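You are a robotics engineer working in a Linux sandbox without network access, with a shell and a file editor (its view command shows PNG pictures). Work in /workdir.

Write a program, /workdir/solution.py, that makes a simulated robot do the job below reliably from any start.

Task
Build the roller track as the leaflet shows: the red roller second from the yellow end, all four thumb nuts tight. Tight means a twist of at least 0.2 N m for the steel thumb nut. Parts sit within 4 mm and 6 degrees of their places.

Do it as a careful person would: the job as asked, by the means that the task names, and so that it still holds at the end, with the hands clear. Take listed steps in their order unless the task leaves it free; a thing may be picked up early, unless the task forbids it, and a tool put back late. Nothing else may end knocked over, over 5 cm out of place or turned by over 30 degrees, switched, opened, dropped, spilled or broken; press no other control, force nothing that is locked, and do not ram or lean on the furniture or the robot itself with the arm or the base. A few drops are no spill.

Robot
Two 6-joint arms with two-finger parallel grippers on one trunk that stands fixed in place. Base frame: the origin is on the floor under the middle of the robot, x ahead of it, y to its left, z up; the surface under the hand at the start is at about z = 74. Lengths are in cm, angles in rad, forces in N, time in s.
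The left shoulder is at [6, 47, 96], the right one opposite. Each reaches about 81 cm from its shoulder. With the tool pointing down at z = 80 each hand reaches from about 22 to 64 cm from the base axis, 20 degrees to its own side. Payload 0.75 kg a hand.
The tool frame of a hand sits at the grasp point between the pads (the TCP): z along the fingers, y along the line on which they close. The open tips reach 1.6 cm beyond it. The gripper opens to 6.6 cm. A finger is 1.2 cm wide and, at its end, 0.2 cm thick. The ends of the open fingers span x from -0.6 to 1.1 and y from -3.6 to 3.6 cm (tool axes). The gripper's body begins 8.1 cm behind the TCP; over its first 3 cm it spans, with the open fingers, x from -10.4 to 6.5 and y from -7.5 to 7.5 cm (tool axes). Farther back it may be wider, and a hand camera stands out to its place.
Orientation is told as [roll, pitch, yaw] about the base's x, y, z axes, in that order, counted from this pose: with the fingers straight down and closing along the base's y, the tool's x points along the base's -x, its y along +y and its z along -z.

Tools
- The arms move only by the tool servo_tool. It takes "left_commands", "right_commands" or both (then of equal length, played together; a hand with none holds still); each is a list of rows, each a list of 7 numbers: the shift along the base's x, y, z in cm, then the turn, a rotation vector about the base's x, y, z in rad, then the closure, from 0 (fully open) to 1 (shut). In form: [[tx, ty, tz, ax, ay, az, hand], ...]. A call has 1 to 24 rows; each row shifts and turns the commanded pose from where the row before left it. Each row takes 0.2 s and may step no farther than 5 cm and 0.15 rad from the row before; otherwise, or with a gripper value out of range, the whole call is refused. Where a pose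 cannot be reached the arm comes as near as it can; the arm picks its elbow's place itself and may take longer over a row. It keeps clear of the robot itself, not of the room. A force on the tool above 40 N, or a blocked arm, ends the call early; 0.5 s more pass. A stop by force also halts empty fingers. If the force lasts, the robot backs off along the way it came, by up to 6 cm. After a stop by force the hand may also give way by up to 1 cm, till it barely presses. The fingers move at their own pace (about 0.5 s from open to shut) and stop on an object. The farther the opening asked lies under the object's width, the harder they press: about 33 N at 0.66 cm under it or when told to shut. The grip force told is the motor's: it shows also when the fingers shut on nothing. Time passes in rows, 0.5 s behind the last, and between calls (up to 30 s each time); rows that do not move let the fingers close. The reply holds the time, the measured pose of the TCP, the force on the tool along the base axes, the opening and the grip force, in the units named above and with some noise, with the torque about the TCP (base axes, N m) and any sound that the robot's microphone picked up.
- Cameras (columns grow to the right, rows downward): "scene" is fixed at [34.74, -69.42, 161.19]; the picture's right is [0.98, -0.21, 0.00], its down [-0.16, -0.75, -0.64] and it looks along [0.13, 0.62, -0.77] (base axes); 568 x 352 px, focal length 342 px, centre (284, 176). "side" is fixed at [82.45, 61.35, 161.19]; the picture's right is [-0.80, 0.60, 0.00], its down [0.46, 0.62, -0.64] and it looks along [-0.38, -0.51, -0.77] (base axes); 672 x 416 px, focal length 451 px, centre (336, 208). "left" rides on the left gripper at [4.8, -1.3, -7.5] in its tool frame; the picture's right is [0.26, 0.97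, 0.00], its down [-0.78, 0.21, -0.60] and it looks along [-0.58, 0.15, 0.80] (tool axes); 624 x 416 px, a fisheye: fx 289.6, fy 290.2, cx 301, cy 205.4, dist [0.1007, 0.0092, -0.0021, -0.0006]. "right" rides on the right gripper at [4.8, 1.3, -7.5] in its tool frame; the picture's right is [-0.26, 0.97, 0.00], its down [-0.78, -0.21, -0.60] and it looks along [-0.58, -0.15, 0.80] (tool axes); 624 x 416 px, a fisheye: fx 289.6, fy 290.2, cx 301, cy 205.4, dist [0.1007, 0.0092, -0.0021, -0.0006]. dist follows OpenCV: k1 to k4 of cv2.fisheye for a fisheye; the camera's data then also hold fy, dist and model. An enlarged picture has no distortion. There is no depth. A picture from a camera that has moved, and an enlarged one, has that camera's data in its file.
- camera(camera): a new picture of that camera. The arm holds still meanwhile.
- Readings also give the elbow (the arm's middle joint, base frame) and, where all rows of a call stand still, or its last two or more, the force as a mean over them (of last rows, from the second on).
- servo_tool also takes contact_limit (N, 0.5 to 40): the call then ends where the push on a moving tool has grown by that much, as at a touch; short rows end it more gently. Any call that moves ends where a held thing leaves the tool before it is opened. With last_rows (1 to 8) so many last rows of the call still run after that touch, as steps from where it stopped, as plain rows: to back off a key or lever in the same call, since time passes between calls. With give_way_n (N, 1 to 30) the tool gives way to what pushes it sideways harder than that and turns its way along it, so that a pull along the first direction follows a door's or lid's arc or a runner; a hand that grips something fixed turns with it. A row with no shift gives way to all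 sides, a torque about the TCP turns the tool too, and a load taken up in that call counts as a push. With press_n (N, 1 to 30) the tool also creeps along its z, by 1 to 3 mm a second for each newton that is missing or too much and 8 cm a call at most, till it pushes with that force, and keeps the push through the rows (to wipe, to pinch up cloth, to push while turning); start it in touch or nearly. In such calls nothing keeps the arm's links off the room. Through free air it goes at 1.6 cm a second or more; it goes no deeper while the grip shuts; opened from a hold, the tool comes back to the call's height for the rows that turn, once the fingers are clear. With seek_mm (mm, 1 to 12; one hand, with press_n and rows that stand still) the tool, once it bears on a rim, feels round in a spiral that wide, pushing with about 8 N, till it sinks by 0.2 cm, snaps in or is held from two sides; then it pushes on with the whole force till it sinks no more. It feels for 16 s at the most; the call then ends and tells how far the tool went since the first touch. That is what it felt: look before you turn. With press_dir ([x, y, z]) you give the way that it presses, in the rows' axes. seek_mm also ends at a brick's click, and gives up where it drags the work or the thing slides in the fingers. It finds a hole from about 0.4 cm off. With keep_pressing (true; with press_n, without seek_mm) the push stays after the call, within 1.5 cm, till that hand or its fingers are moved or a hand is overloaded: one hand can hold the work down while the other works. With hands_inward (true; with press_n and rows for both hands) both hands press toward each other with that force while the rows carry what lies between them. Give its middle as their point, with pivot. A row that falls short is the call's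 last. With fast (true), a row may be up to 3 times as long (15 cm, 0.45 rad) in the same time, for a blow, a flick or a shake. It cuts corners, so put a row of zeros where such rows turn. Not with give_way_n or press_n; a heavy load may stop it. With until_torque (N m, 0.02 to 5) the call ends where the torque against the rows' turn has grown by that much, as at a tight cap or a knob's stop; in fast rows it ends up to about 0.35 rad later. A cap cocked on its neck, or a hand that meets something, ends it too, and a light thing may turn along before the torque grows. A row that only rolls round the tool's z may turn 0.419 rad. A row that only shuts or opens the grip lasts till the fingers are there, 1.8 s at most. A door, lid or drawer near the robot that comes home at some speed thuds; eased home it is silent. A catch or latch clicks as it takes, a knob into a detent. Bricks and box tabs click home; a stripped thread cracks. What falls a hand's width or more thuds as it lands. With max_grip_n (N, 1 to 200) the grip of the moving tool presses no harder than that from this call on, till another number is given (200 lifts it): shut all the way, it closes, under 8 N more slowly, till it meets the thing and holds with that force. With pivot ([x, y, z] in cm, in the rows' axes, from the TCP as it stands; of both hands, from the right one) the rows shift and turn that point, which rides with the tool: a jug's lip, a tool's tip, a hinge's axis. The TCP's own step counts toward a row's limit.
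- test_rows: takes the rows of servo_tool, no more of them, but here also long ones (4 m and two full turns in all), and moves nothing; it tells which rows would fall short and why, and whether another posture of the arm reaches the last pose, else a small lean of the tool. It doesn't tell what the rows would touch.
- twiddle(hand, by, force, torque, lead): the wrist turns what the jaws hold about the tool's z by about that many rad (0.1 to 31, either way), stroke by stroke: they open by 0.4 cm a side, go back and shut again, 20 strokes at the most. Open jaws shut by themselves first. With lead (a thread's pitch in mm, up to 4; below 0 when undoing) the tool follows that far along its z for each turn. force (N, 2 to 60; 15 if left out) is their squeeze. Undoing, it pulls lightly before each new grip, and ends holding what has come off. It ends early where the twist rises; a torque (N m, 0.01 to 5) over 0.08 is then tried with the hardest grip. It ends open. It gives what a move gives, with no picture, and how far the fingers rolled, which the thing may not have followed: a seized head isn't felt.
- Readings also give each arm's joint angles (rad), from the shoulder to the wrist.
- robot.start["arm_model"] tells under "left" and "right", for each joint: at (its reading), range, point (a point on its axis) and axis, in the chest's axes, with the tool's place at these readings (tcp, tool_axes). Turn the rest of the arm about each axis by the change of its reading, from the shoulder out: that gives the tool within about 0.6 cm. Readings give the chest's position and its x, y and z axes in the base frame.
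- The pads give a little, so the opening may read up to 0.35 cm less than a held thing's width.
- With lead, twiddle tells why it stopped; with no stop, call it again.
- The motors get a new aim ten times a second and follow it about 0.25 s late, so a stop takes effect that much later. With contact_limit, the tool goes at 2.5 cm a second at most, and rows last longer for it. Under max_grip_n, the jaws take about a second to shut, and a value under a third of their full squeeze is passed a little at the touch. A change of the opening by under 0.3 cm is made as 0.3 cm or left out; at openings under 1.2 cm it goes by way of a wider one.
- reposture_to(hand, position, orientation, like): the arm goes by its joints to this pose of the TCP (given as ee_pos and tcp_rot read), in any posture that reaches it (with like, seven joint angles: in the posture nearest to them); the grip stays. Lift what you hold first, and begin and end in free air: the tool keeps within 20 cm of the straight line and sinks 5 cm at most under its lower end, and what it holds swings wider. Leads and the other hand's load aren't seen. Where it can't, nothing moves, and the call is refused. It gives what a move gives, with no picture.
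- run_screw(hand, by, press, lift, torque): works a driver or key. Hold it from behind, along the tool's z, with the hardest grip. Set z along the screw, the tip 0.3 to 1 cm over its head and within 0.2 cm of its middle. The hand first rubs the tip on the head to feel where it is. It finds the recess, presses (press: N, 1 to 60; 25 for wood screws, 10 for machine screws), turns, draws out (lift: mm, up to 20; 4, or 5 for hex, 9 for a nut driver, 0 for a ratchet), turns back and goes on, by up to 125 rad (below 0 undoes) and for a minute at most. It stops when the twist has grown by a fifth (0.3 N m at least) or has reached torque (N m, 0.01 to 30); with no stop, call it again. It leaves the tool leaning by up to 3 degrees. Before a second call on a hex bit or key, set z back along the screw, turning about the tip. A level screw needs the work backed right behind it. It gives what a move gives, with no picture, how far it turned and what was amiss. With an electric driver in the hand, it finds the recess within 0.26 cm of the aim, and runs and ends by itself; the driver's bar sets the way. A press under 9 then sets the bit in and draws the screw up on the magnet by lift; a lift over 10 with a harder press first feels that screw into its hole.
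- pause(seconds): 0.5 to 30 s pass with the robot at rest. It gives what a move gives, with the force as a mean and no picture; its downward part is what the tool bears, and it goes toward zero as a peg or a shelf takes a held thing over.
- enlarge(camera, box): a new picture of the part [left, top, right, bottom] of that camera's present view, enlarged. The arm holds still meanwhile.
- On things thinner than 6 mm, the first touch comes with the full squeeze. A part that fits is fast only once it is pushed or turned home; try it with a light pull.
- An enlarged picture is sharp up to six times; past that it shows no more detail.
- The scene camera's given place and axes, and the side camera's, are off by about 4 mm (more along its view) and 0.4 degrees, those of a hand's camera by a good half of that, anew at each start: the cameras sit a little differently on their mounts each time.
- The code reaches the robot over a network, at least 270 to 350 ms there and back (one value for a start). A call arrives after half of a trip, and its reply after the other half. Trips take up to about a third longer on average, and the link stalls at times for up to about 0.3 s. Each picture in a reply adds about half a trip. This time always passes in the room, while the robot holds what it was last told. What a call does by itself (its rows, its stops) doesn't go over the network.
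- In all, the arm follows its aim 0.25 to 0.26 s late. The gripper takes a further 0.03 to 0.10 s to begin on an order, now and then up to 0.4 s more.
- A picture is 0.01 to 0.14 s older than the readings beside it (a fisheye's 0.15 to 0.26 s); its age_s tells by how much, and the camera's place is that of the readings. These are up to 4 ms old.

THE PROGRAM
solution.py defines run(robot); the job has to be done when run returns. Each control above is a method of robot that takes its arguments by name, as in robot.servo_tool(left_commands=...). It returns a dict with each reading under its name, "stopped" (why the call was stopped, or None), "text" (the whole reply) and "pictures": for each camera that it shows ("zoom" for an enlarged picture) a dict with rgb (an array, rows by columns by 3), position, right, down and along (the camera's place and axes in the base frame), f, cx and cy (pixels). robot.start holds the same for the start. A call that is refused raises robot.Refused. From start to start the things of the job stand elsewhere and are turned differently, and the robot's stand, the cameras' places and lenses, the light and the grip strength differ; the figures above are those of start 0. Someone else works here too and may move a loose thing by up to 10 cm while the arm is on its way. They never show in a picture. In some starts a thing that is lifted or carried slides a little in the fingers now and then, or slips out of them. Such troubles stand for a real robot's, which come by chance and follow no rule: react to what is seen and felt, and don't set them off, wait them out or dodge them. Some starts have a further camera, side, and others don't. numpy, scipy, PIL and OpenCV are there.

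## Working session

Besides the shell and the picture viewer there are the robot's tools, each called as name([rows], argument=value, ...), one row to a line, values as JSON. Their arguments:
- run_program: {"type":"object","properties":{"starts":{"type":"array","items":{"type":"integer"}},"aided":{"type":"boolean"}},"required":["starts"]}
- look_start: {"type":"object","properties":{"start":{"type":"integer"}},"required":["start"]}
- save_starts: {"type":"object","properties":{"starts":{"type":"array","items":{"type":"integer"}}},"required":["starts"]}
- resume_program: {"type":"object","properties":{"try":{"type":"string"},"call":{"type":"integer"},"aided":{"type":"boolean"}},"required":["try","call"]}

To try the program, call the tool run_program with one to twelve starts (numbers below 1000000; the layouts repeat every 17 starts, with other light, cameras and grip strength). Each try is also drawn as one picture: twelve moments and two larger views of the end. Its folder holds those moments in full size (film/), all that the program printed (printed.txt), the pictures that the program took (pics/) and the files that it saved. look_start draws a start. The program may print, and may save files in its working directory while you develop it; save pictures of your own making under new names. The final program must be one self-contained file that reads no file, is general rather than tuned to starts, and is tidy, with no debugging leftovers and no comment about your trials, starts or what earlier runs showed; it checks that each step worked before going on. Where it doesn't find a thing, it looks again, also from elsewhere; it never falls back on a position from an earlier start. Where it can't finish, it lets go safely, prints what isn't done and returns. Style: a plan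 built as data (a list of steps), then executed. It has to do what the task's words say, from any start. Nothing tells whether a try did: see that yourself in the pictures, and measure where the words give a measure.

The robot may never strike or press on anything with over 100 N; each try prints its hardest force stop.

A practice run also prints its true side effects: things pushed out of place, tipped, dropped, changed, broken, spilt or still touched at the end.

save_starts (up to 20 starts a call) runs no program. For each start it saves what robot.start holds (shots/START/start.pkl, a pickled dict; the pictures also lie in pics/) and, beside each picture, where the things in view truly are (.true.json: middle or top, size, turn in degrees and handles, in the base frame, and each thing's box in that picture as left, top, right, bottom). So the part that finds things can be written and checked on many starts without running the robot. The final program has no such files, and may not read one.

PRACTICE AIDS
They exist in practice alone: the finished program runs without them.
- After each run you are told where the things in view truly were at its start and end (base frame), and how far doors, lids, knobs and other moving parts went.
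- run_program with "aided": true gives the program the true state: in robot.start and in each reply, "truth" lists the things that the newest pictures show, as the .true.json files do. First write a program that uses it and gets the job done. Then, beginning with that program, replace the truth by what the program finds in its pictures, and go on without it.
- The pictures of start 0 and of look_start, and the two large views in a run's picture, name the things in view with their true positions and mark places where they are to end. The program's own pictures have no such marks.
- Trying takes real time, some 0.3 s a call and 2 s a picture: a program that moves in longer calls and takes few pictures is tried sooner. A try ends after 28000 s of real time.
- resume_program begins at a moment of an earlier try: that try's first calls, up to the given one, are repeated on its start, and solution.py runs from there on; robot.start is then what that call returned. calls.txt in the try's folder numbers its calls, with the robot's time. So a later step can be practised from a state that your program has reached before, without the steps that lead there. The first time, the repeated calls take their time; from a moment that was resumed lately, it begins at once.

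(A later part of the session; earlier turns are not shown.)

```bash
cd /workdir/dev && cat src/a_head* src/b_shapes* src/c_vision*
```

```text
"""Builds the roller track of the leaflet with two soft arms.

Every part is found, gripped and set in by fitting its known shape to the pictures of the hand cameras.
The far side of the frame lies beyond the reach of an upright hand, so the rails are first laid aside,
parts are passed to the hand that needs them, and the frame is drawn to the front of the table.
Lengths are in cm, angles in rad, and a pose is a 4 x 4 matrix.
"""
import itertools
from collections import Counter
from copy import copy
from dataclasses import dataclass
from functools import partial
from typing import Callable

import cv2
import numpy as np
from scipy.spatial.transform import Rotation

cv2.setNumThreads(1)

TABLE = 74.0
HANDS = ("left", "right")
SIDE = {"left": 1.0, "right": -1.0}
OTHER = {"left": "right", "right": "left"}
FULL_OPENING = 6.6
FINGERTIP = 1.75
FINGERTIP_CORNERS = np.array([(0.9, 0, 1.75), (-0.35, 0, 1.85)])
PAD = np.array([0.2, 0, FINGERTIP - 0.5])
X, Y, Z = np.eye(3)


# ---------------------------------------------------------------- poses

def rotation(vector):
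    return cv2.Rodrigues(np.asarray(vector, float))[0]


def rotation_vector(matrix):
    return Rotation.from_matrix(matrix).as_rotvec()


def pose(position=(0, 0, 0), axes=None):
    result = np.eye(4)
    result[:3, 3] = position
    if axes is not None:
        result[:3, :3] = axes
    return result


def flat(x, y, yaw, z=TABLE):
    return pose((x, y, z), rotation(yaw * Z))


def heading(placed):
    return np.arctan2(placed[1, 0], placed[0, 0])


def inverse(placed):
    return pose(-placed[:3, :3].T @ placed[:3, 3], placed[:3, :3].T)


def carry(placed, points):
    return points @ placed[:3, :3].T + placed[:3, 3]


def shifted(placed, shift):
    return pose(shift) @ placed


def from_twist(twist):
    return pose(twist[:3], rotation(twist[3:]))


def to_twist(placed):
    return np.r_[placed[:3, 3], rotation_vector(placed[:3, :3])]


def wrapped(angle):
    return (angle + np.pi) % (2 * np.pi) - np.pi


def between(start, end, share):
    return start @ from_twist(share * to_twist(inverse(start) @ end))


def adjoint(placed):
    axes, result = placed[:3, :3], np.zeros((6, 6))
    result[:3, :3] = result[3:, 3:] = axes
    result[:3, 3:] = np.cross(placed[:3, 3], axes.T).T
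    return result


def spread(shifts, turns, pivot=np.eye(4)):
    """The covariance of a body's pose, in its own axes, that may shift along and turn about the pivot's axes."""
    root = adjoint(pivot) * np.r_[np.broadcast_to(shifts, 3), np.broadcast_to(turns, 3)]
    return root @ root.T


def unit(vector):
    return vector / np.maximum(np.linalg.norm(vector, axis=-1, keepdims=True), 1e-9)


def dot(first, second):
    return np.sum(first * second, axis=-1)


# ---------------------------------------------------------------- shapes

# A cue weighs the relative change of red, green and blue that tells a face from what lies beside it.
ANY = (0, 0, 0)
LIGHT = (0.33, 0.34, 0.33)
METAL = (-0.5, 0, 1.5)
YELLOW = (0.5, 0.5, -1)
BLUE = (-1, 0, 1)
RED = (1, -1, 0)
DARK = (-1, 0, 0)


class Shape:
    """Points on the edges of a body, its round rods, and boxes that hide what lies behind it."""

    def __init__(self):
        self.edges = np.zeros((0, 6, 3))
        self.holes = []
        self.rods = []
        self.boxes = []

    def add(self, points, along, face, side, cue, inner_cue):
        """Edge points between two faces: `cue` holds where they lie on the outline, `inner_cue` elsewhere."""
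        fields = [np.broadcast_to(field, points.shape) for field in (points, along, face, side, cue, inner_cue)]
        self.edges = np.concatenate([self.edges, np.stack(fields, axis=1)])

    def line(self, start, end, face, side, cue, inner_cue=None, gap=0.35):
        start, end = np.array(start, float), np.array(end, float)
        count = max(1, round(np.linalg.norm(end - start) / gap) - 1)
        points = np.linspace(start, end, count + 2)[1:-1]
        self.add(points, unit(end - start), face, side, cue, cue if inner_cue is None else inner_cue)

    def ring(self, centre, axis, radius, kind, cue, inner_cue=None, count=16):
        """A circle: the "rim" of an end face, a "hole" or a "spot" in a face, or a "band" round a rod."""
        angles = np.arange(count)[:, None] * 2 * np.pi / count
        first = np.cross(axis, X if abs(axis[0]) < 0.9 else Y)
        out = np.cos(angles) * first + np.sin(angles) * np.cross(axis, first)
        face, side = {"rim": (axis, out), "hole": (axis, axis - 0.01 * out), "spot": (axis, axis + 0.01 * out),
                      "band": (out, out + 0.01 * axis)}[kind]
        if kind == "hole":
            self.holes += range(len(self.edges), len(self.edges) + count)
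        self.add(centre + radius * out, np.cross(axis, out), face, unit(side), cue,
                 cue if inner_cue is None else inner_cue)

    def rod(self, start, end, radius, cue=ANY, gap=0.3):
        start, end = np.array(start, float), np.array(end, float)
        count = max(3, round(np.linalg.norm(end - start) / gap))
        self.rods.append((np.linspace(start, end, count), unit(end - start), radius, np.array(cue, float)))

    def top(self, low, high, cue, inner_cue=None, ends=True):
        (x0, y0), (x1, y1, z) = low[:2], high
        for y, side in ((y0, -Y), (y1, Y)):
            self.line((x0, y, z), (x1, y, z), Z, side, cue, inner_cue)
        for x, side in ((x0, -X), (x1, X)) if ends else ():
            self.line((x, y0, z), (x, y1, z), Z, side, cue, inner_cue, gap=0.25)

    def include(self, other, placed, edges=True):
        """Adds another shape that stands square to this one."""
        turn = placed[:3, :3].T
        self.boxes += [np.sort(carry(placed, np.array(box, float)), axis=0) for box in other.boxes]
        if edges:
            moved = other.edges.copy()
            moved[:, 0] = carry(placed, moved[:, 0])
            moved[:, 1:4] = moved[:, 1:4] @ turn
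            self.edges = np.concatenate([self.edges, moved])
            self.rods += [(carry(placed, points), axis @ turn, radius, cue) for points, axis, radius, cue in other.rods]
        return self

    def hides(self, points, eye):
        hidden = np.zeros(len(points), bool)
        rays = eye - points
        rays = np.where(np.abs(rays) < 1e-9, 1e-9, rays)
        for low, high in self.boxes:
            first, second = (np.add(low, 0.03) - points) / rays, (np.subtract(high, 0.03) - points) / rays
            enters, leaves = np.minimum(first, second).max(axis=1), np.maximum(first, second).min(axis=1)
            hidden |= (leaves > np.maximum(enters, 0)) & (enters < 1)
        return hidden

    def seen_from(self, eye):
        """The edge points in view, with their directions, the way off their face, and their cues."""
        points, along, face, side, cue, inner_cue = self.edges.transpose(1, 0, 2)
        sight = unit(eye - points)
        face_seen, side_seen = dot(sight, face) > 0.02, dot(sight, side) > 0.02
        blend = dot(face, side)[:, None]
        off = unit(np.where(face_seen[:, None], side - blend * face, face - blend * side))
        cue = np.where((face_seen & side_seen)[:, None], inner_cue, cue)
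        found = [np.stack([points, along, off, cue], axis=1)[face_seen | side_seen]]
        found[0] = found[0][~self.hides(found[0][:, 0], eye)]
        for middle, axis, radius, cue in self.rods:
            toward = eye - middle[0] - axis * dot(eye - middle[0], axis)
            lean = min(radius / np.linalg.norm(toward), 0.99)
            for sign in (-1, 1):
                off = lean * unit(toward) + sign * np.sqrt(1 - lean ** 2) * np.cross(axis, unit(toward))
                rows = np.stack(np.broadcast_arrays(middle + radius * off, axis, off, cue), axis=1)
                found.append(rows if radius > 1 and len(self.boxes) < 3 else rows[~self.hides(rows[:, 0], eye)])
        return np.concatenate(found).transpose(1, 0, 2)


# The frame's x runs toward its yellow end, and its z up from the table.
FRAME_LENGTH, FRAME_OUTER, FRAME_INNER, WALL_TOP = 17.0, 9.8, 7.5, 4.8
SLOTS = (12.5, 7.5, 2.5, -2.5, -7.5, -12.5)
SLOT_FLOOR, AXLE_RADIUS = 3.8, 0.35
STUD_X, STUD_Y, STUD_TOP = 10.0, 8.7, 8.1
BAR_X, BAR_TOP, PIN_Y, PIN_TOP = 15.8, 3.0, 4.0, 5.2


def stud_shape(foot):
    shape = Shape()
    shape.rod((0, 0, foot + 0.25), (0, 0, STUD_TOP - 0.15), 0.3, gap=0.15 if foot > WALL_TOP else 0.3)
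    shape.ring(STUD_TOP * Z, Z, 0.228, "spot", ANY, count=10)
    return shape


def frame_shape():
    shape = Shape()
    bounds = np.r_[-FRAME_LENGTH - 0.635, sorted(SLOTS), FRAME_LENGTH + 0.635]
    for y0, y1 in ((-FRAME_OUTER, -FRAME_INNER), (FRAME_INNER, FRAME_OUTER)):
        shape.boxes.append(((-FRAME_LENGTH, y0, 0), (FRAME_LENGTH, y1, SLOT_FLOOR)))
        for start, end in zip(bounds[:-1] + 0.635, bounds[1:] - 0.635):
            shape.top((start, y0), (end, y1, WALL_TOP), METAL)
            shape.boxes.append(((start, y0, 0), (end, y1, WALL_TOP)))
        for x in SLOTS:
            for y, side in ((y0, -Y), (y1, Y)):
                shape.line((x - 0.435, y, SLOT_FLOOR), (x + 0.435, y, SLOT_FLOOR), Z, side, METAL, gap=0.25)
        for x in (-STUD_X, STUD_X):
            shape.include(stud_shape(WALL_TOP), pose((x, np.sign(y0) * STUD_Y, 0)))
    for x, cue, inner_cue in ((BAR_X, YELLOW, LIGHT), (-BAR_X, DARK, ANY)):
        shape.boxes.append(((x - 1.2, -FRAME_INNER, 0), (x + 1.2, FRAME_INNER, BAR_TOP)))
        for side in (-X, X):
            middle = np.array([x, 0, BAR_TOP]) + 1.19 * side
            shape.line(middle - FRAME_INNER * Y, middle + FRAME_INNER * Y, Z, side, cue, inner_cue)
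        for y in (-PIN_Y, PIN_Y):
            shape.rod((x, y, BAR_TOP + 0.5), (x, y, PIN_TOP - 0.2), 0.4, METAL)
            shape.ring(np.array([x, y, PIN_TOP]), Z, 0.25, "spot", LIGHT, count=10)
    return shape


def bar_shape(size, hole_x, hole_radius, cue):
    """A bar along x with two upright holes."""
    shape = Shape()
    x, y, z = np.divide(size, 2)
    shape.boxes.append(((-x, -y, -z), (x, y, z)))
    shape.top((-x, -y), (x, y, z), cue, ANY if cue == DARK else LIGHT)
    for sign in (-1, 1):
        shape.ring(np.array([sign * hole_x, 0, z]), Z, hole_radius, "hole", LIGHT)
        shape.line((-x, sign * y, -z), (x, sign * y, -z), sign * Y, -Z, cue, gap=0.9)
        shape.line((sign * x, -y, -z), (sign * x, y, -z), sign * X, -Z, cue, gap=0.6)
        for other in (-1, 1):
            shape.line((sign * x, other * y, -z), (sign * x, other * y, z), sign * X, other * Y, cue, ANY, gap=0.5)
    return shape


def roller_shape(cue):
    """A roller along x."""
    shape = Shape()
    shape.rod(-6.4 * X, 6.4 * X, 1.5, cue)
    shape.boxes += [((-7.1, -1.37, -0.6), (7.1, 1.37, 0.6)), ((-7.1, -1.05, -1.05), (7.1, 1.05, 1.05))]
    for side in (-X, X):
        shape.ring(6.6 * side, side, 1.5, "band", LIGHT if cue == ANY else RED, count=40)
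        shape.rod(7.4 * side, 8.25 * side, AXLE_RADIUS, gap=0.2)
    return shape


def nut_face():
    shape = Shape()
    shape.ring(0.71 * Z, Z, 1.17, "rim", ANY, count=56)
    shape.ring(0.71 * Z, Z, 0.3, "hole", LIGHT, count=24)
    return shape


def nut_shape():
    """A knurled disc on a collar."""
    shape = nut_face()
    shape.rod(-0.1 * Z, 0.55 * Z, 1.19)
    shape.ring(-0.21 * Z, -Z, 1.17, "rim", ANY, count=24)
    shape.ring(-0.71 * Z, -Z, 0.78, "rim", ANY, count=32)
    shape.ring(-0.71 * Z, -Z, 0.35, "hole", LIGHT, count=24)
    for angle in np.radians((22, 45, 68)):
        x, y = np.cos(angle), np.sin(angle)
        shape.boxes += [((-radius * x, -radius * y, low), (radius * x, radius * y, high))
                        for radius, low, high in ((1.17, -0.21, 0.71), (0.78, -0.71, 0))]
    return shape


@dataclass(eq=False)
class Kind:
    """A sort of part. Its origin is in its middle, and the fingers close along its y."""
    name: str
    size: tuple
    shape: Shape
    colour: str
    offset: float       # how far off its middle it is gripped, so that the camera sees an end or a hole
    tips: float         # how high above its middle the fingertips end
    gripped: float      # what the opening reads while it is held
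    entry: float        # how far it sinks after it first meets the frame
    span: float         # how far off its middle it meets the frame
    round_about: int = None
    tip_axis: tuple = (1, 0, 0)
    tip_angles: tuple = (0, np.pi / 2)     # the ways it can lie on the table, turned about the tip axis

    def hull(self):
        """Points on the part's surface that are the first to touch something."""
        if self.round_about == 2:
            return np.array([(radius * np.cos(angle), radius * np.sin(angle), z) for angle in np.arange(8) * np.pi / 4
                             for radius, z in ((1.22, 0.71), (1.22, -0.21), (0.8, -0.71))])
        corners = itertools.product(np.linspace(-0.5, 0.5, int(self.size[0])), (-0.5, 0.5), (-0.5, 0.5))
        return np.array(list(corners)) * self.size

    def tipped(self, x, y, yaw, angle):
        """The part's pose when it touches the table, turned about its tip axis."""
        axes = rotation(yaw * Z) @ rotation(np.multiply(angle, self.tip_axis))
        return pose((x, y, TABLE - np.min(self.hull() @ axes[2])), axes)

    def grip(self, tilt):
        """The tool's pose in the part's axes."""
        tool = pose(axes=rotation(tilt * Y) @ np.diag([1.0, -1.0, -1.0]))
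        lowest = carry(tool, FINGERTIP_CORNERS)[:, 2].min()
        return shifted(tool, (self.offset - carry(tool, PAD)[0], 0, self.tips - lowest))

    def tipped_grips(self, angle):
        """The tool's poses, in the part's axes, that grip it while it lies tipped, each with its lean."""
        placed, grips = self.tipped(0, 0, 0, angle), []
        for spin, tilt in itertools.product((0, np.pi), (-0.8, -0.65, -0.5, 0.5, 0.65, 0.8) if self is NUT else [0]):
            tool = shifted(flat(0, 0, spin, placed[2, 3]) @ self.grip(tilt), 0.25 * (self is NUT) * placed[:3, 2])
            tool = shifted(tool, max(0, TABLE + 0.25 - carry(tool, FINGERTIP_CORNERS)[:, 2].min()) * Z)
            grips.append((inverse(placed) @ tool, abs(tilt)))
        return grips

    def spins(self):
        """The turns that leave the part as it is, each with the lean that it gives the hand."""
        if self.round_about == 2:
            return [(pose(axes=rotation(yaw * Z)), 0.0) for yaw in np.arange(12) * np.pi / 6]
        rolls = np.linspace(-0.36, 0.36, 9) if self.round_about == 0 else [0.0]
        return [(pose(axes=rotation(yaw * Z) @ rotation(roll * X)), abs(roll)) for yaw in (0, np.pi) for roll in rolls]

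    def upright(self, placed):
        """The same place, told with the part's z as near to up as its roundness allows."""
        if self.round_about != 0:
            return placed
        across = unit(np.cross(Z, placed[:3, 0]))
        return pose(placed[:3, 3], np.stack([placed[:3, 0], across, np.cross(placed[:3, 0], across)], axis=1))


def bar_kind(name, size, hole_x, hole_radius, cue, colour, offset, bite, entry):
    shape = bar_shape(size, hole_x, hole_radius, cue)
    return Kind(name, size, shape, colour, offset, size[2] / 2 - bite, 2.13, entry, hole_x)


RAIL = bar_kind("rail", (34, 2.2, 2.2), STUD_X, 0.36, BLUE, "blue", 6.2, 1.5, STUD_TOP - WALL_TOP)
END_STOP = bar_kind("end stop", (12, 2.2, 4.6), PIN_Y, 0.45, YELLOW, "yellow", 0.4, 2.1, PIN_TOP - BAR_TOP)
ENTRY_BLOCK = bar_kind("entry block", (12, 2.2, 2.6), PIN_Y, 0.46, DARK, "dark", 0.4, 1.3, PIN_TOP - BAR_TOP)
RED_ROLLER = Kind("red roller", (16.8, 3, 3), roller_shape(RED), "red", 3.0, -0.6, 2.87, 1.0, 8.0, 0, tip_angles=(0,))
PLAIN_ROLLER = Kind("plain roller", (16.8, 3, 3), roller_shape(ANY), "light", 3.0, -0.6, 2.87, 1.0, 8.0, 0, tip_angles=(0,))
NUT = Kind("thumb nut", (2.4, 2.4, 1.42), nut_shape(), "grey", 0.0, -0.5, 2.36, 0.6, 0.0, 2,
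           (0, 1, 0), (0, 0.87, np.pi / 2, np.pi))

# The leaflet: each sort of part with its seats in the frame's axes, in the order of the steps.
AXLE_HEIGHT, RAIL_TOP, THREAD = SLOT_FLOOR + AXLE_RADIUS, WALL_TOP + 2.2, 0.6
LEAFLET = {
    RED_ROLLER: [flat(SLOTS[1], 0, np.pi / 2, AXLE_HEIGHT)],
    PLAIN_ROLLER: [flat(x, 0, np.pi / 2, AXLE_HEIGHT) for x in SLOTS if x != SLOTS[1]],
    END_STOP: [flat(BAR_X, 0, np.pi / 2, BAR_TOP + 2.3)],
    ENTRY_BLOCK: [flat(-BAR_X, 0, np.pi / 2, BAR_TOP + 1.3)],
    RAIL: [flat(0, y, 0, WALL_TOP + 1.1) for y in (-STUD_Y, STUD_Y)],
    NUT: [flat(x, y, 0, RAIL_TOP + 0.71) for x in (-STUD_X, STUD_X) for y in (-STUD_Y, STUD_Y)],
}


# ---------------------------------------------------------------- pictures

# Two convex pieces round one finger, in the tool's axes, with y counted from its pad.
FINGER = (np.array([(0.9, 0, 1.75), (-0.35, 0, 1.85), (0.9, 0.2, 1.75), (-0.35, 0.2, 1.85), (2.1, 0, -3.8),
                    (2.1, 2.3, -3.8), (-2.0, 0, -4.6), (-2.0, 2.3, -4.6)]),
          np.array([(2.1, 0, -3.8), (2.1, 2.4, -3.8), (2.9, 0, -4.7), (2.9, 2.5, -4.7), (2.8, 0, -5.8), (2.8, 2.7, -5.8),
                    (2.1, 0, -7.3), (2.1, 2.7, -7.3), (-2.0, 0, -4.6), (-2.0, 2.7, -4.6), (-2.0, 0.6, -7.5),
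                    (-2.0, 2.7, -7.5)]))


class Picture:
    """A picture with its lens. `camera` is where it was taken from, as far as that is known."""

    def __init__(self, shot):
        self.lens = {key: value for key, value in shot.items() if key != "rgb"}
        self.fisheye = shot.get("model") == "fisheye"
        self.rgb = cv2.GaussianBlur(shot["rgb"].astype(np.float32), (0, 0), 0.6)
        self.size = np.array(self.rgb.shape[1::-1])
        self.focal = np.array([shot["f"], shot.get("fy", shot["f"])])
        self.centre = np.array([shot["cx"], shot["cy"]])
        axes = Rotation.from_matrix(np.array([shot["right"], shot["down"], shot["along"]]).T).as_matrix()
        self.camera = pose(shot["position"], axes)
        self.blind = np.zeros(self.rgb.shape[:2], np.uint8)

    def project(self, points):
        """The pixels of points that are given in the camera's axes."""
        if not self.fisheye:
            return points[..., :2] / np.maximum(points[..., 2:], 0.05) * self.focal + self.centre
        radius = np.maximum(np.hypot(points[..., 0], points[..., 1]), 1e-9)
        angle = np.minimum(np.arctan2(radius, points[..., 2]), 1.5)
        bent = angle * np.polyval([*self.lens["dist"][::-1], 1], angle ** 2)
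        return points[..., :2] * (bent / radius)[..., None] * self.focal + self.centre

    def shows(self, pixels, margin=3):
        inside = np.all((pixels >= margin) & (pixels < self.size - margin - 1), axis=-1)
        cells = np.clip(pixels, 0, self.size - 1).astype(int)
        return inside & (self.blind[cells[..., 1], cells[..., 0]] == 0)

    def sample(self, pixels, method=cv2.INTER_LINEAR):
        return cv2.remap(self.rgb, pixels.astype(np.float32), None, method, borderMode=cv2.BORDER_REPLICATE)

    def edge_score(self, pixels, across, cue, blur):
        """For each row of pixels, how well the picture's slopes there suit edges of these directions and cues."""
        smooth = cv2.GaussianBlur(np.log(self.rgb + 12), (0, 0), blur) * np.float32(blur)
        pixels = pixels.astype(np.float32)
        fall = 0
        for axis in (0, 1):
            slope = cv2.Sobel(smooth, -1, 1 - axis, axis, scale=-0.3) * (self.blind == 0)[..., None]
            fall = fall + cv2.remap(slope, pixels, None, cv2.INTER_LINEAR) * across[:, axis, None].astype(np.float32)
        suits = np.where(cue.any(axis=1), np.einsum("dpc,pc->dp", fall, cue.astype(np.float32)),
                         np.linalg.norm(fall, axis=2) / 3.5)
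        return np.clip(suits, -0.1, 0.25).mean(axis=1)

    def unmasked(self):
        result = copy(self)
        result.blind = np.zeros_like(self.blind)
        return result

    def mask_fingers(self, mount, opening, margin):
        self.blind[:] = 0
        for piece, side in itertools.product(FINGER, (-1, 1)):
            corners = (piece + opening / 2 * Y) * (1, side, 1)
            chords = np.linspace(corners[:, None], corners[None], 5).reshape(-1, 3)
            pixels = self.project(carry(inverse(mount), chords))
            cv2.fillConvexPoly(self.blind, cv2.convexHull(np.clip(pixels, -5000, 5000).round().astype(np.int32)), 1)
        width = 2 * round(margin * self.focal[0]) + 1
        self.blind = cv2.dilate(self.blind, cv2.getStructuringElement(cv2.MORPH_ELLIPSE, (width, width)))
        if self.fisheye:
            columns, rows = np.meshgrid(*map(np.arange, self.size))
            self.blind[np.hypot(columns - self.centre[0], rows - self.centre[1]) > 355] = 1


@dataclass
class Fit:
    """A body's pose in the camera's axes, what the picture tells of it, and the share of its edges that showed."""
    placed: np.ndarray
    information: np.ndarray
    quality: float
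    count: int


class Outline:
    """The edges of a shape as they should appear in a picture."""

    def __init__(self, picture, shape, placed, obstacles):
        self.picture = picture
        points, along, off, cue = shape.seen_from(inverse(placed)[:3, 3])
        in_camera = carry(placed, points)
        pixels = picture.project(in_camera)
        keep = picture.shows(pixels) & (in_camera[:, 2] > 0.5)
        for obstacle, where in obstacles:
            keep &= ~obstacle.hides(carry(inverse(where), in_camera), inverse(where)[:3, 3])
        self.points, self.cue, self.pixels = points[keep], cue[keep], pixels[keep]
        self.along = unit(picture.project(carry(placed, self.points + 0.01 * along[keep])) - self.pixels)
        across = self.along[:, ::-1] * (-1, 1)
        outward = picture.project(carry(placed, self.points + 0.01 * off[keep])) - self.pixels
        self.across = across * np.where(dot(across, outward) < 0, -1, 1)[:, None]

    def profiles(self, reach):
        """Across each edge: the offsets, how well the change there suits the cue, and how strong it is."""
        offsets = np.arange(-reach - 2, reach + 2.01, 0.5)
        line = self.pixels[:, None] + offsets[:, None] * self.across[:, None]
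        colours = sum(self.picture.sample(line + step * self.along[:, None]) for step in (-1.3, 0, 1.3)) / 3
        fall = colours[:, :-4] - colours[:, 4:]
        relative = fall / (colours[:, :-4] + colours[:, 4:] + 24) * 2
        suits = np.where(self.cue.any(axis=1)[:, None], dot(relative, self.cue[:, None]),
                         np.linalg.norm(relative, axis=2) / 2)
        return offsets[2:-2], suits, np.linalg.norm(fall, axis=2)

    def match(self, reach):
        """For each edge point, how far off the most likely edge in the picture lies, and whether there is one."""
        offsets, suits, strength = self.profiles(reach)
        signal = strength if reach <= 2 else suits
        peak = (signal[:, 1:-1] >= signal[:, :-2]) & (signal[:, 1:-1] > signal[:, 2:]) & (suits[:, 1:-1] > 0.04)
        score = peak * np.sqrt(np.clip(suits[:, 1:-1], 0, 0.5)) * np.exp(-(offsets[1:-1] / reach) ** 2)
        best, rows = score.argmax(axis=1), np.arange(len(score))
        before, at, after = (signal[rows, best + step] for step in range(3))
        found = score[rows, best] > 0
        return offsets[best + 1] + found * 0.25 * (before - after) / np.minimum(before - 2 * at + after, -1e-6), found


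def pixel_slopes(picture, placed, points):
    """How the pixels of a body's points move with a twist of that body."""
    here = picture.project(carry(placed, points))
    nudged = [picture.project(carry(placed @ from_twist(step), points)) for step in np.eye(6) * 1e-4]
    return np.stack([there - here for there in nudged], axis=-1) / 1e-4


def fit_shape(picture, shape, guess, looseness, reaches=(6, 4, 2.5, 1.5, 1.5), obstacles=(), start=None):
    """Moves a shape from its guessed pose, as far as the covariance allows, until it lies on the picture's edges."""
    prior = np.linalg.inv(looseness)
    placed = guess if start is None else start
    for reach in reaches:
        outline = Outline(picture, shape, placed, obstacles)
        if len(outline.points) < 12:
            return Fit(guess, np.zeros((6, 6)), 0.0, 0)
        offsets, found = outline.match(reach)
        points, across = outline.points[found], outline.across[found]
        slopes = np.einsum("pij,pi->pj", pixel_slopes(picture, placed, points), across)
        miss, scale = -offsets[found], max(0.5, 0.35 * reach)
        strayed, step = to_twist(inverse(guess) @ placed), np.zeros(6)
        for _ in range(5):
            weights = 1 / (1 + ((miss + slopes @ step) / scale) ** 2) ** 2 / (2 * scale) ** 2
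            information = (slopes.T * weights) @ slopes
            step = -np.linalg.solve(information + prior, (slopes.T * weights) @ miss + prior @ strayed)
        placed = placed @ from_twist(step)
    hits = np.sum(np.abs(miss + slopes @ step) < 1.0)
    return Fit(placed, information, hits / len(found), len(found))


def search_shape(picture, shape, guess, looseness, obstacles=(), draws=2500, tries=4, enough=0.75):
    """Like fit_shape, for a guess that may be far off: draws poses by the covariance and fits the likeliest."""
    outline = Outline(picture, shape, guess, obstacles)
    if len(outline.points) < 12:
        return Fit(guess, np.zeros((6, 6)), 0.0, 0)
    few = np.linspace(0, len(outline.points) - 1, min(len(outline.points), 220)).astype(int)
    slopes = pixel_slopes(picture, guess, outline.points[few]) @ np.linalg.cholesky(looseness)
    width = np.sqrt(np.mean(np.sum(slopes ** 2, axis=(1, 2))))
    if width < 2.5:
        return fit_shape(picture, shape, guess, looseness, obstacles=obstacles)
    random = np.random.default_rng(0)
    steps = 1.3 * random.normal(size=(draws, 6))
    for blur, keep in ((max(1.5, width / 7), 40), (max(1.2, width / 14), 12), (1.0, 12)):
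        pixels = outline.pixels[few] + np.einsum("pij,dj->dpi", slopes, steps)
        score = picture.edge_score(pixels, outline.across[few], outline.cue[few], blur) - 0.001 * dot(steps, steps)
        likeliest = np.argsort(-score)[:keep]
        found, places = steps[likeliest], pixels[likeliest]
        steps = np.r_[found, np.repeat(found, 400 // keep + 20, axis=0)]
        steps[keep:] += random.normal(size=steps[keep:].shape) * 0.9 * blur / width
    best, tried = None, []
    for step, place in zip(found, places):
        if len(tried) < tries and all(np.abs(place - other).mean() > 2 for other in tried):
            tried.append(place)
            start = guess @ from_twist(np.linalg.cholesky(looseness) @ step)
            fit = fit_shape(picture, shape, guess, looseness, (7, 5, 3.5, 2.5, 1.5, 1.5), obstacles, start)
            best = fit if best is None or fit.quality > best.quality else best
            if best.quality > enough:
                break
    return best
```

```bash
cd /workdir/dev && cat src/d_arm* 
```

```text
# ---------------------------------------------------------------- arms

SHOULDER = {hand: np.array([6.0, 47.0 * SIDE[hand], 96.0]) for hand in HANDS}
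UPPER_ARM, FOREARM, HAND_LENGTH = np.array([5.955, 0, 30.0]), 30.0, 19.97
JOINT_LOW = np.array([-1.7, -1.7, 0.48, -1.5, 0.35, -2.9])
JOINT_HIGH = np.array([1.7, 1.18, 3.0, 1.5, 2.15, 2.9])
# How far the command of each joint must lead before friction lets the joint follow.
SLACK = np.array([0.002, 0.014, 0.006, 0.003, 0.004, 0.003])
DOWN = np.diag([-1.0, 1.0, -1.0])


class Trouble(Exception):
    """A step did not work out."""


def forward(hand, joints):
    """The tool's pose at these joint angles."""
    spin, placed = -SIDE[hand] * Z, pose(SHOULDER[hand])
    links = (0 * Z, UPPER_ARM, FOREARM * Z, 0 * Z, 0 * Z, HAND_LENGTH * Z)
    for axis, angle, link in zip((spin, Y, Y, spin, Y, spin), joints, links):
        turn = rotation(axis * angle)
        placed = placed @ pose(turn @ link, turn)
    return placed


def backward(hand, tool):
    """The joint angles, elbow up, for a pose of the tool; out of reach, those of the stretched arm."""
    wrist = tool[:3, 3] - HAND_LENGTH * tool[:3, 2] - SHOULDER[hand]
    upper, far = np.linalg.norm(UPPER_ARM), np.linalg.norm(wrist)
    waist, slope = np.arctan2(wrist[1], wrist[0]), np.arccos(wrist[2] / far)
    shoulder = slope - np.arccos(min(1, (upper ** 2 + far ** 2 - FOREARM ** 2) / (2 * upper * far)))
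    forearm = slope + np.arccos(min(1, (FOREARM ** 2 + far ** 2 - upper ** 2) / (2 * FOREARM * far)))
    shoulder -= np.arctan2(UPPER_ARM[0], UPPER_ARM[2])
    rest = (rotation(waist * Z) @ rotation(forearm * Y)).T @ tool[:3, :3]
    spin = -SIDE[hand]
    return np.array([spin * waist, shoulder, forearm - shoulder, spin * np.arctan2(rest[1, 2], rest[0, 2]),
                     np.arccos(np.clip(rest[2, 2], -1, 1)), spin * np.arctan2(rest[2, 1], -rest[2, 0])])


def within_reach(hand, tool):
    """The pose, drawn in toward the shoulder if the arm would be stretched."""
    wrist = tool[:3, 3] - HAND_LENGTH * tool[:3, 2] - SHOULDER[hand]
    excess = np.linalg.norm(wrist[:2]) - np.sqrt(59.7 ** 2 - wrist[2] ** 2)
    return shifted(tool, -max(excess, 0) * unit(wrist * (1, 1, 0)))


def leaned(hand, tool):
    """The pose, with the hand leaning back toward the shoulder as far as the arm's length asks."""
    axis = np.cross(unit((tool[:3, 3] - SHOULDER[hand]) * (1, 1, 0)), Z)
    for lean in np.arange(0, 0.9, 0.03):
        result = pose(tool[:3, 3], rotation(axis * lean) @ tool[:3, :3])
        if np.linalg.norm(result[:3, 3] - HAND_LENGTH * result[:3, 2] - SHOULDER[hand]) < 58.5:
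            break
    return within_reach(hand, result)


def upright_tool(position, yaw=0.0, pitch=0.0):
    return pose(position, rotation(yaw * Z) @ rotation(pitch * Y) @ DOWN)


def read_tool(reply, hand):
    return pose(reply[hand + "_ee_pos"], Rotation.from_euler("xyz", reply[hand + "_tcp_rot"]).as_matrix() @ DOWN)


def eased(count):
    """The shares of a way after each row, for a move of about so many rows that begins and ends gently."""
    lengths = np.ones(int(np.ceil(count))) if count < 1.3 else np.r_[0.4, np.ones(int(np.ceil(count - 0.7))), 0.35]
    return np.cumsum(lengths) / max(lengths.sum(), 1)


class Calibration:
    """A Kalman filter over the frame's place and each arm's errors: joint zeros, stand and camera mount."""

    ARM = {"left": slice(0, 18), "right": slice(18, 36)}
    FRAME = slice(36, 39)

    def __init__(self, start):
        self.nominal_mount = {hand: inverse(read_tool(start, hand)) @ Picture(start["pictures"][hand]).camera
                              for hand in HANDS}
        self.state = np.zeros(39)
        sizes = np.r_[0.04, 0.008, 0.008, 0.07, 0.04, 0.06, [0.25] * 3, [0.003] * 3, [0.2] * 3, [0.004] * 3]
        self.covariance = np.diag(np.r_[sizes, sizes, 1, 1, 0.03] ** 2)
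        for hand in HANDS:
            # The errors of the joints turn the hand, but leave its fingertips within some millimetres.
            joints = backward(hand, read_tool(start, hand))
            self.correct(self.slopes(lambda: self.tool(hand, joints))[:3], np.zeros(3), np.eye(3) / 0.9 ** 2)

    def stand(self, hand):
        shoulder = pose(SHOULDER[hand])
        return shoulder @ from_twist(self.state[self.ARM[hand]][6:12]) @ inverse(shoulder)

    def tool(self, hand, joints):
        """Where the tool truly is when the joints read so."""
        return self.stand(hand) @ forward(hand, joints + self.state[self.ARM[hand]][:6])

    def joints(self, hand, tool):
        return backward(hand, inverse(self.stand(hand)) @ tool) - self.state[self.ARM[hand]][:6]

    def mount(self, hand):
        return self.nominal_mount[hand] @ from_twist(self.state[self.ARM[hand]][12:])

    def camera(self, hand, joints):
        return self.tool(hand, joints) @ self.mount(hand)

    def frame(self):
        return flat(*self.state[self.FRAME])

    def put_frame(self, placed, shift, turn):
        self.state[self.FRAME] = *placed[:2, 3], heading(placed)
        self.covariance[self.FRAME] = self.covariance[:, self.FRAME] = 0
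        self.loosen_frame(shift, turn)

    def loosen_frame(self, shift, turn):
        self.covariance[self.FRAME, self.FRAME] += np.diag([shift, shift, turn]) ** 2

    def slopes(self, locate):
        """How a pose that follows from the state moves with it, in the pose's own axes."""
        back, result = inverse(locate()), np.zeros((6, len(self.state)))
        for index in range(len(self.state)):
            self.state[index] += 1e-5
            change = back @ locate()
            self.state[index] -= 1e-5
            result[:, index] = np.r_[change[:3, 3], change[2, 1], change[0, 2], change[1, 0]] / 1e-5
        return result

    def looseness(self, locate):
        slopes = self.slopes(locate)
        return slopes @ self.covariance @ slopes.T

    def correct(self, slopes, surprise, information):
        shared = self.covariance @ slopes.T
        gain = shared @ information @ np.linalg.inv(np.eye(len(surprise)) + slopes @ shared @ information)
        self.state += gain @ surprise
        self.covariance -= gain @ shared.T
        self.covariance = (self.covariance + self.covariance.T) / 2

    def observe(self, locate, fit):
        """Takes in a fit of the body whose pose in the camera's axes `locate` predicts."""
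        unmodelled = spread(0.035, 0.002, inverse(fit.placed))
        information = fit.information @ np.linalg.inv(np.eye(6) + unmodelled @ fit.information)
        state, covariance = self.state.copy(), self.covariance.copy()
        for _ in range(3):
            slopes = self.slopes(locate)
            surprise = to_twist(inverse(locate()) @ fit.placed) + slopes @ (self.state - state)
            self.state, self.covariance = state.copy(), covariance.copy()
            self.correct(slopes, surprise, information)


class Arm:
    """One arm: its readings, its commanded joint angles, and how far these lead the readings against friction."""

    def __init__(self, rig, hand):
        self.rig, self.hand = rig, hand
        self.command, self.lead = self.joints, np.zeros(6)
        self.closure = 0.0

    @property
    def joints(self):
        return backward(self.hand, read_tool(self.rig.reply, self.hand))

    @property
    def tool(self):
        return self.rig.calibration.tool(self.hand, self.joints)

    @property
    def opening(self):
        return self.rig.reply[self.hand + "_grip_width"]

    def line(self, start, goal, step):
        """Joint angles, row by row, along a straight line."""
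        length, turn = np.linalg.norm(np.reshape(to_twist(inverse(start) @ goal), (2, 3)), axis=1)
        return [self.rig.calibration.joints(self.hand, between(start, goal, share))
                for share in eased(max(length / step, turn / 0.1))]

    def arc(self, start, goal, step, lever, bulge=0.0):
        """Poses, row by row, along an arc round the shoulder; what the hand holds stays level."""
        ends = [self.rig.calibration.joints(self.hand, tool) for tool in (start, goal)]
        turn = goal[:3, :3] @ start[:3, :3].T
        yaw = np.arctan2(turn[1, 0] - turn[0, 1], turn[0, 0] + turn[1, 1])
        by_joints = -SIDE[self.hand] * (ends[1] - ends[0]) @ (1, 0, 0, 0, 0, -1)
        yaw = by_joints + wrapped(yaw - by_joints)
        tilt = rotation_vector(rotation(-yaw * Z) @ turn)
        first, last = (np.array([np.hypot(x, y), np.arctan2(y, x), z])
                       for x, y, z in (start[:3, 3] - SHOULDER[self.hand], goal[:3, 3] - SHOULDER[self.hand]))
        length = np.linalg.norm(np.abs(last - first) * (1, max(first[0], last[0]), 1) + 2.5 * abs(bulge) * X)
        tools = []
        for share in eased(max(length, np.linalg.norm(tilt + yaw * Z) * lever) / step):
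            radius, bearing, height = first + share * (last - first) + bulge * np.sin(np.pi * share) * X
            tool = pose(SHOULDER[self.hand] + (radius * np.cos(bearing), radius * np.sin(bearing), height),
                        rotation(share * yaw * Z) @ rotation(share * tilt) @ start[:3, :3])
            tools.append(within_reach(self.hand, tool))
        return tools

    def through(self, tools):
        return [self.rig.calibration.joints(self.hand, within_reach(self.hand, tool)) for tool in tools]

    def route(self, goal, height, step=4.0):
        """Joint angles that lead up to a safe height, across, and down to a pose."""
        start = self.tool
        up, over = (within_reach(self.hand, shifted(tool, max(height - tool[2, 3], 0) * Z)) for tool in (start, goal))
        return self.line(start, up, 2.5) + self.through(self.arc(up, over, step, step / 0.135)) + self.line(over, goal, 2.5)

    def commands(self, path):
        """The joint angles with their leads, from the present ones on, that bring the arm along a path."""
        result, before, lead = [self.joints + self.lead], self.joints, np.clip(self.lead, -SLACK, SLACK)
        for joints in path:
            moves = np.abs(joints - before) > (0.0003, 0.0006, 0.001, 0.0012, 0.0015, 0.0015)
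            lead = np.where(moves, np.sign(joints - before) * SLACK, lead)
            before = np.where(moves, joints, before)
            result.append(before + lead)
        return result

    def rows(self, commands):
        poses, rows = [forward(self.hand, self.command + joints - commands[0]) for joints in commands], []
        for before, after in zip(poses, poses[1:]):
            row = np.r_[after[:3, 3] - before[:3, 3], rotation_vector(after[:3, :3] @ before[:3, :3].T)]
            parts = int(max(np.linalg.norm(row[:3]) / 4.9, np.linalg.norm(row[3:]) / 0.148)) + 1
            rows += [[*(row / parts).tolist(), self.closure]] * parts
        return rows

    def still(self, count=1):
        return [[0.0] * 6 + [self.closure]] * count

    def follow(self, path, touching=False):
        self.rig.play({self: self.commands(path)}, touching)

    def move(self, goal, step=2.0, touching=False):
        self.follow(self.line(self.tool, goal, step), touching)

    def settle(self, goal, tolerance, lever=4.0, tries=4):
        """Moves on until the fingertips, and what lies a lever's length from them, are level with a pose."""
        for _ in range(tries):
            tool = self.tool
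            turn = rotation_vector(tool[:3, :3] @ goal[:3, :3].T)
            if np.linalg.norm(np.r_[(tool - goal)[:3, 3] * (1, 1, 0.5), lever * turn * (0.3, 0.3, 1)]) < tolerance:
                break
            self.move(goal)

    def order_opening(self, opening):
        """The fingers go to this opening with the next move."""
        self.closure = float(np.clip(1 - opening / FULL_OPENING, 0, 1))

    def open_to(self, opening):
        self.order_opening(opening)
        self.rig.play({self: [self.joints + self.lead]}, touching=True)

    def relax(self):
        """Takes the lead out of the command, so that friction alone holds the joints where they are."""
        self.rig.play({self: [self.joints + self.lead, self.joints]})

    def fix_command(self):
        """Commands the present pose afresh, so that it is known exactly. The hand must be in free air."""
        tool = forward(self.hand, self.command)
        self.command = backward(self.hand, tool)
        self.rig.call("reposture_to", hand=self.hand, position=tool[:3, 3].tolist(),
                      orientation=Rotation.from_matrix(tool[:3, :3] @ DOWN).as_euler("xyz").tolist(),
                      like=np.insert(self.command, 2, 0).tolist())

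    def roll(self, angle, step=0.4, rest=0, **stop):
        """Sets the fingers as ordered, then turns the wrist alone to an angle that grows clockwise."""
        turn = angle + SIDE[self.hand] * self.command[5]
        count = int(abs(turn) / step) + 1
        row = [0.0, 0.0, 0.0, *(forward(self.hand, self.command)[:3, 2] * turn / count).tolist(), self.closure]
        rows = self.still() + [row] * count + self.still(rest)
        stopped = self.rig.call("servo_tool", **{self.hand + "_commands": rows}, **stop)["stopped"]
        self.command[5], self.lead[5] = -SIDE[self.hand] * angle, 0
        if stopped:
            self.command, self.lead = self.joints, np.zeros(6)
        return stopped

    def look(self):
        """A picture of the hand's camera, with its true place."""
        picture = Picture(self.rig.call("camera", camera=self.hand)["pictures"][self.hand])
        picture.mask_fingers(self.rig.calibration.mount(self.hand), self.opening, 0.03)
        picture.hand, picture.joints, picture.fits = self.hand, self.joints, []
        return picture


class Rig:
    """The robot with both arms."""

    def __init__(self, robot):
        self.robot, self.reply = robot, robot.start
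        self.calibration = Calibration(robot.start)
        self.arms = {hand: Arm(self, hand) for hand in HANDS}

    def call(self, tool, **arguments):
        try:
            reply = getattr(self.robot, tool)(**arguments)
        except self.robot.Refused as refusal:
            raise Trouble(f"a call was refused: {refusal}") from refusal
        if "left_ee_pos" in reply:
            self.reply = reply
        return reply

    def play(self, commands, touching=False):
        """Plays commanded joint angles on one arm or both. In touch, what the arm lags is kept as its strain."""
        rows = {arm: arm.rows(joints) for arm, joints in commands.items()}
        count = max(1, *map(len, rows.values()))
        rows = {arm.hand + "_commands": own + arm.still(count - len(own)) for arm, own in rows.items()}
        for first in range(0, count, 24):
            stopped = self.call("servo_tool", **{key: own[first:first + 24] for key, own in rows.items()})["stopped"]
            if stopped:
                for arm in commands:
                    arm.command, arm.lead = arm.joints, np.zeros(6)
                raise Trouble(f"a move was stopped: {stopped}")
        for arm, joints in commands.items():
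            arm.command, arm.lead = arm.command + joints[-1] - joints[0], wrapped(joints[-1] - arm.joints)
            if not touching:
                arm.lead = np.clip(arm.lead, -SLACK, SLACK)
```

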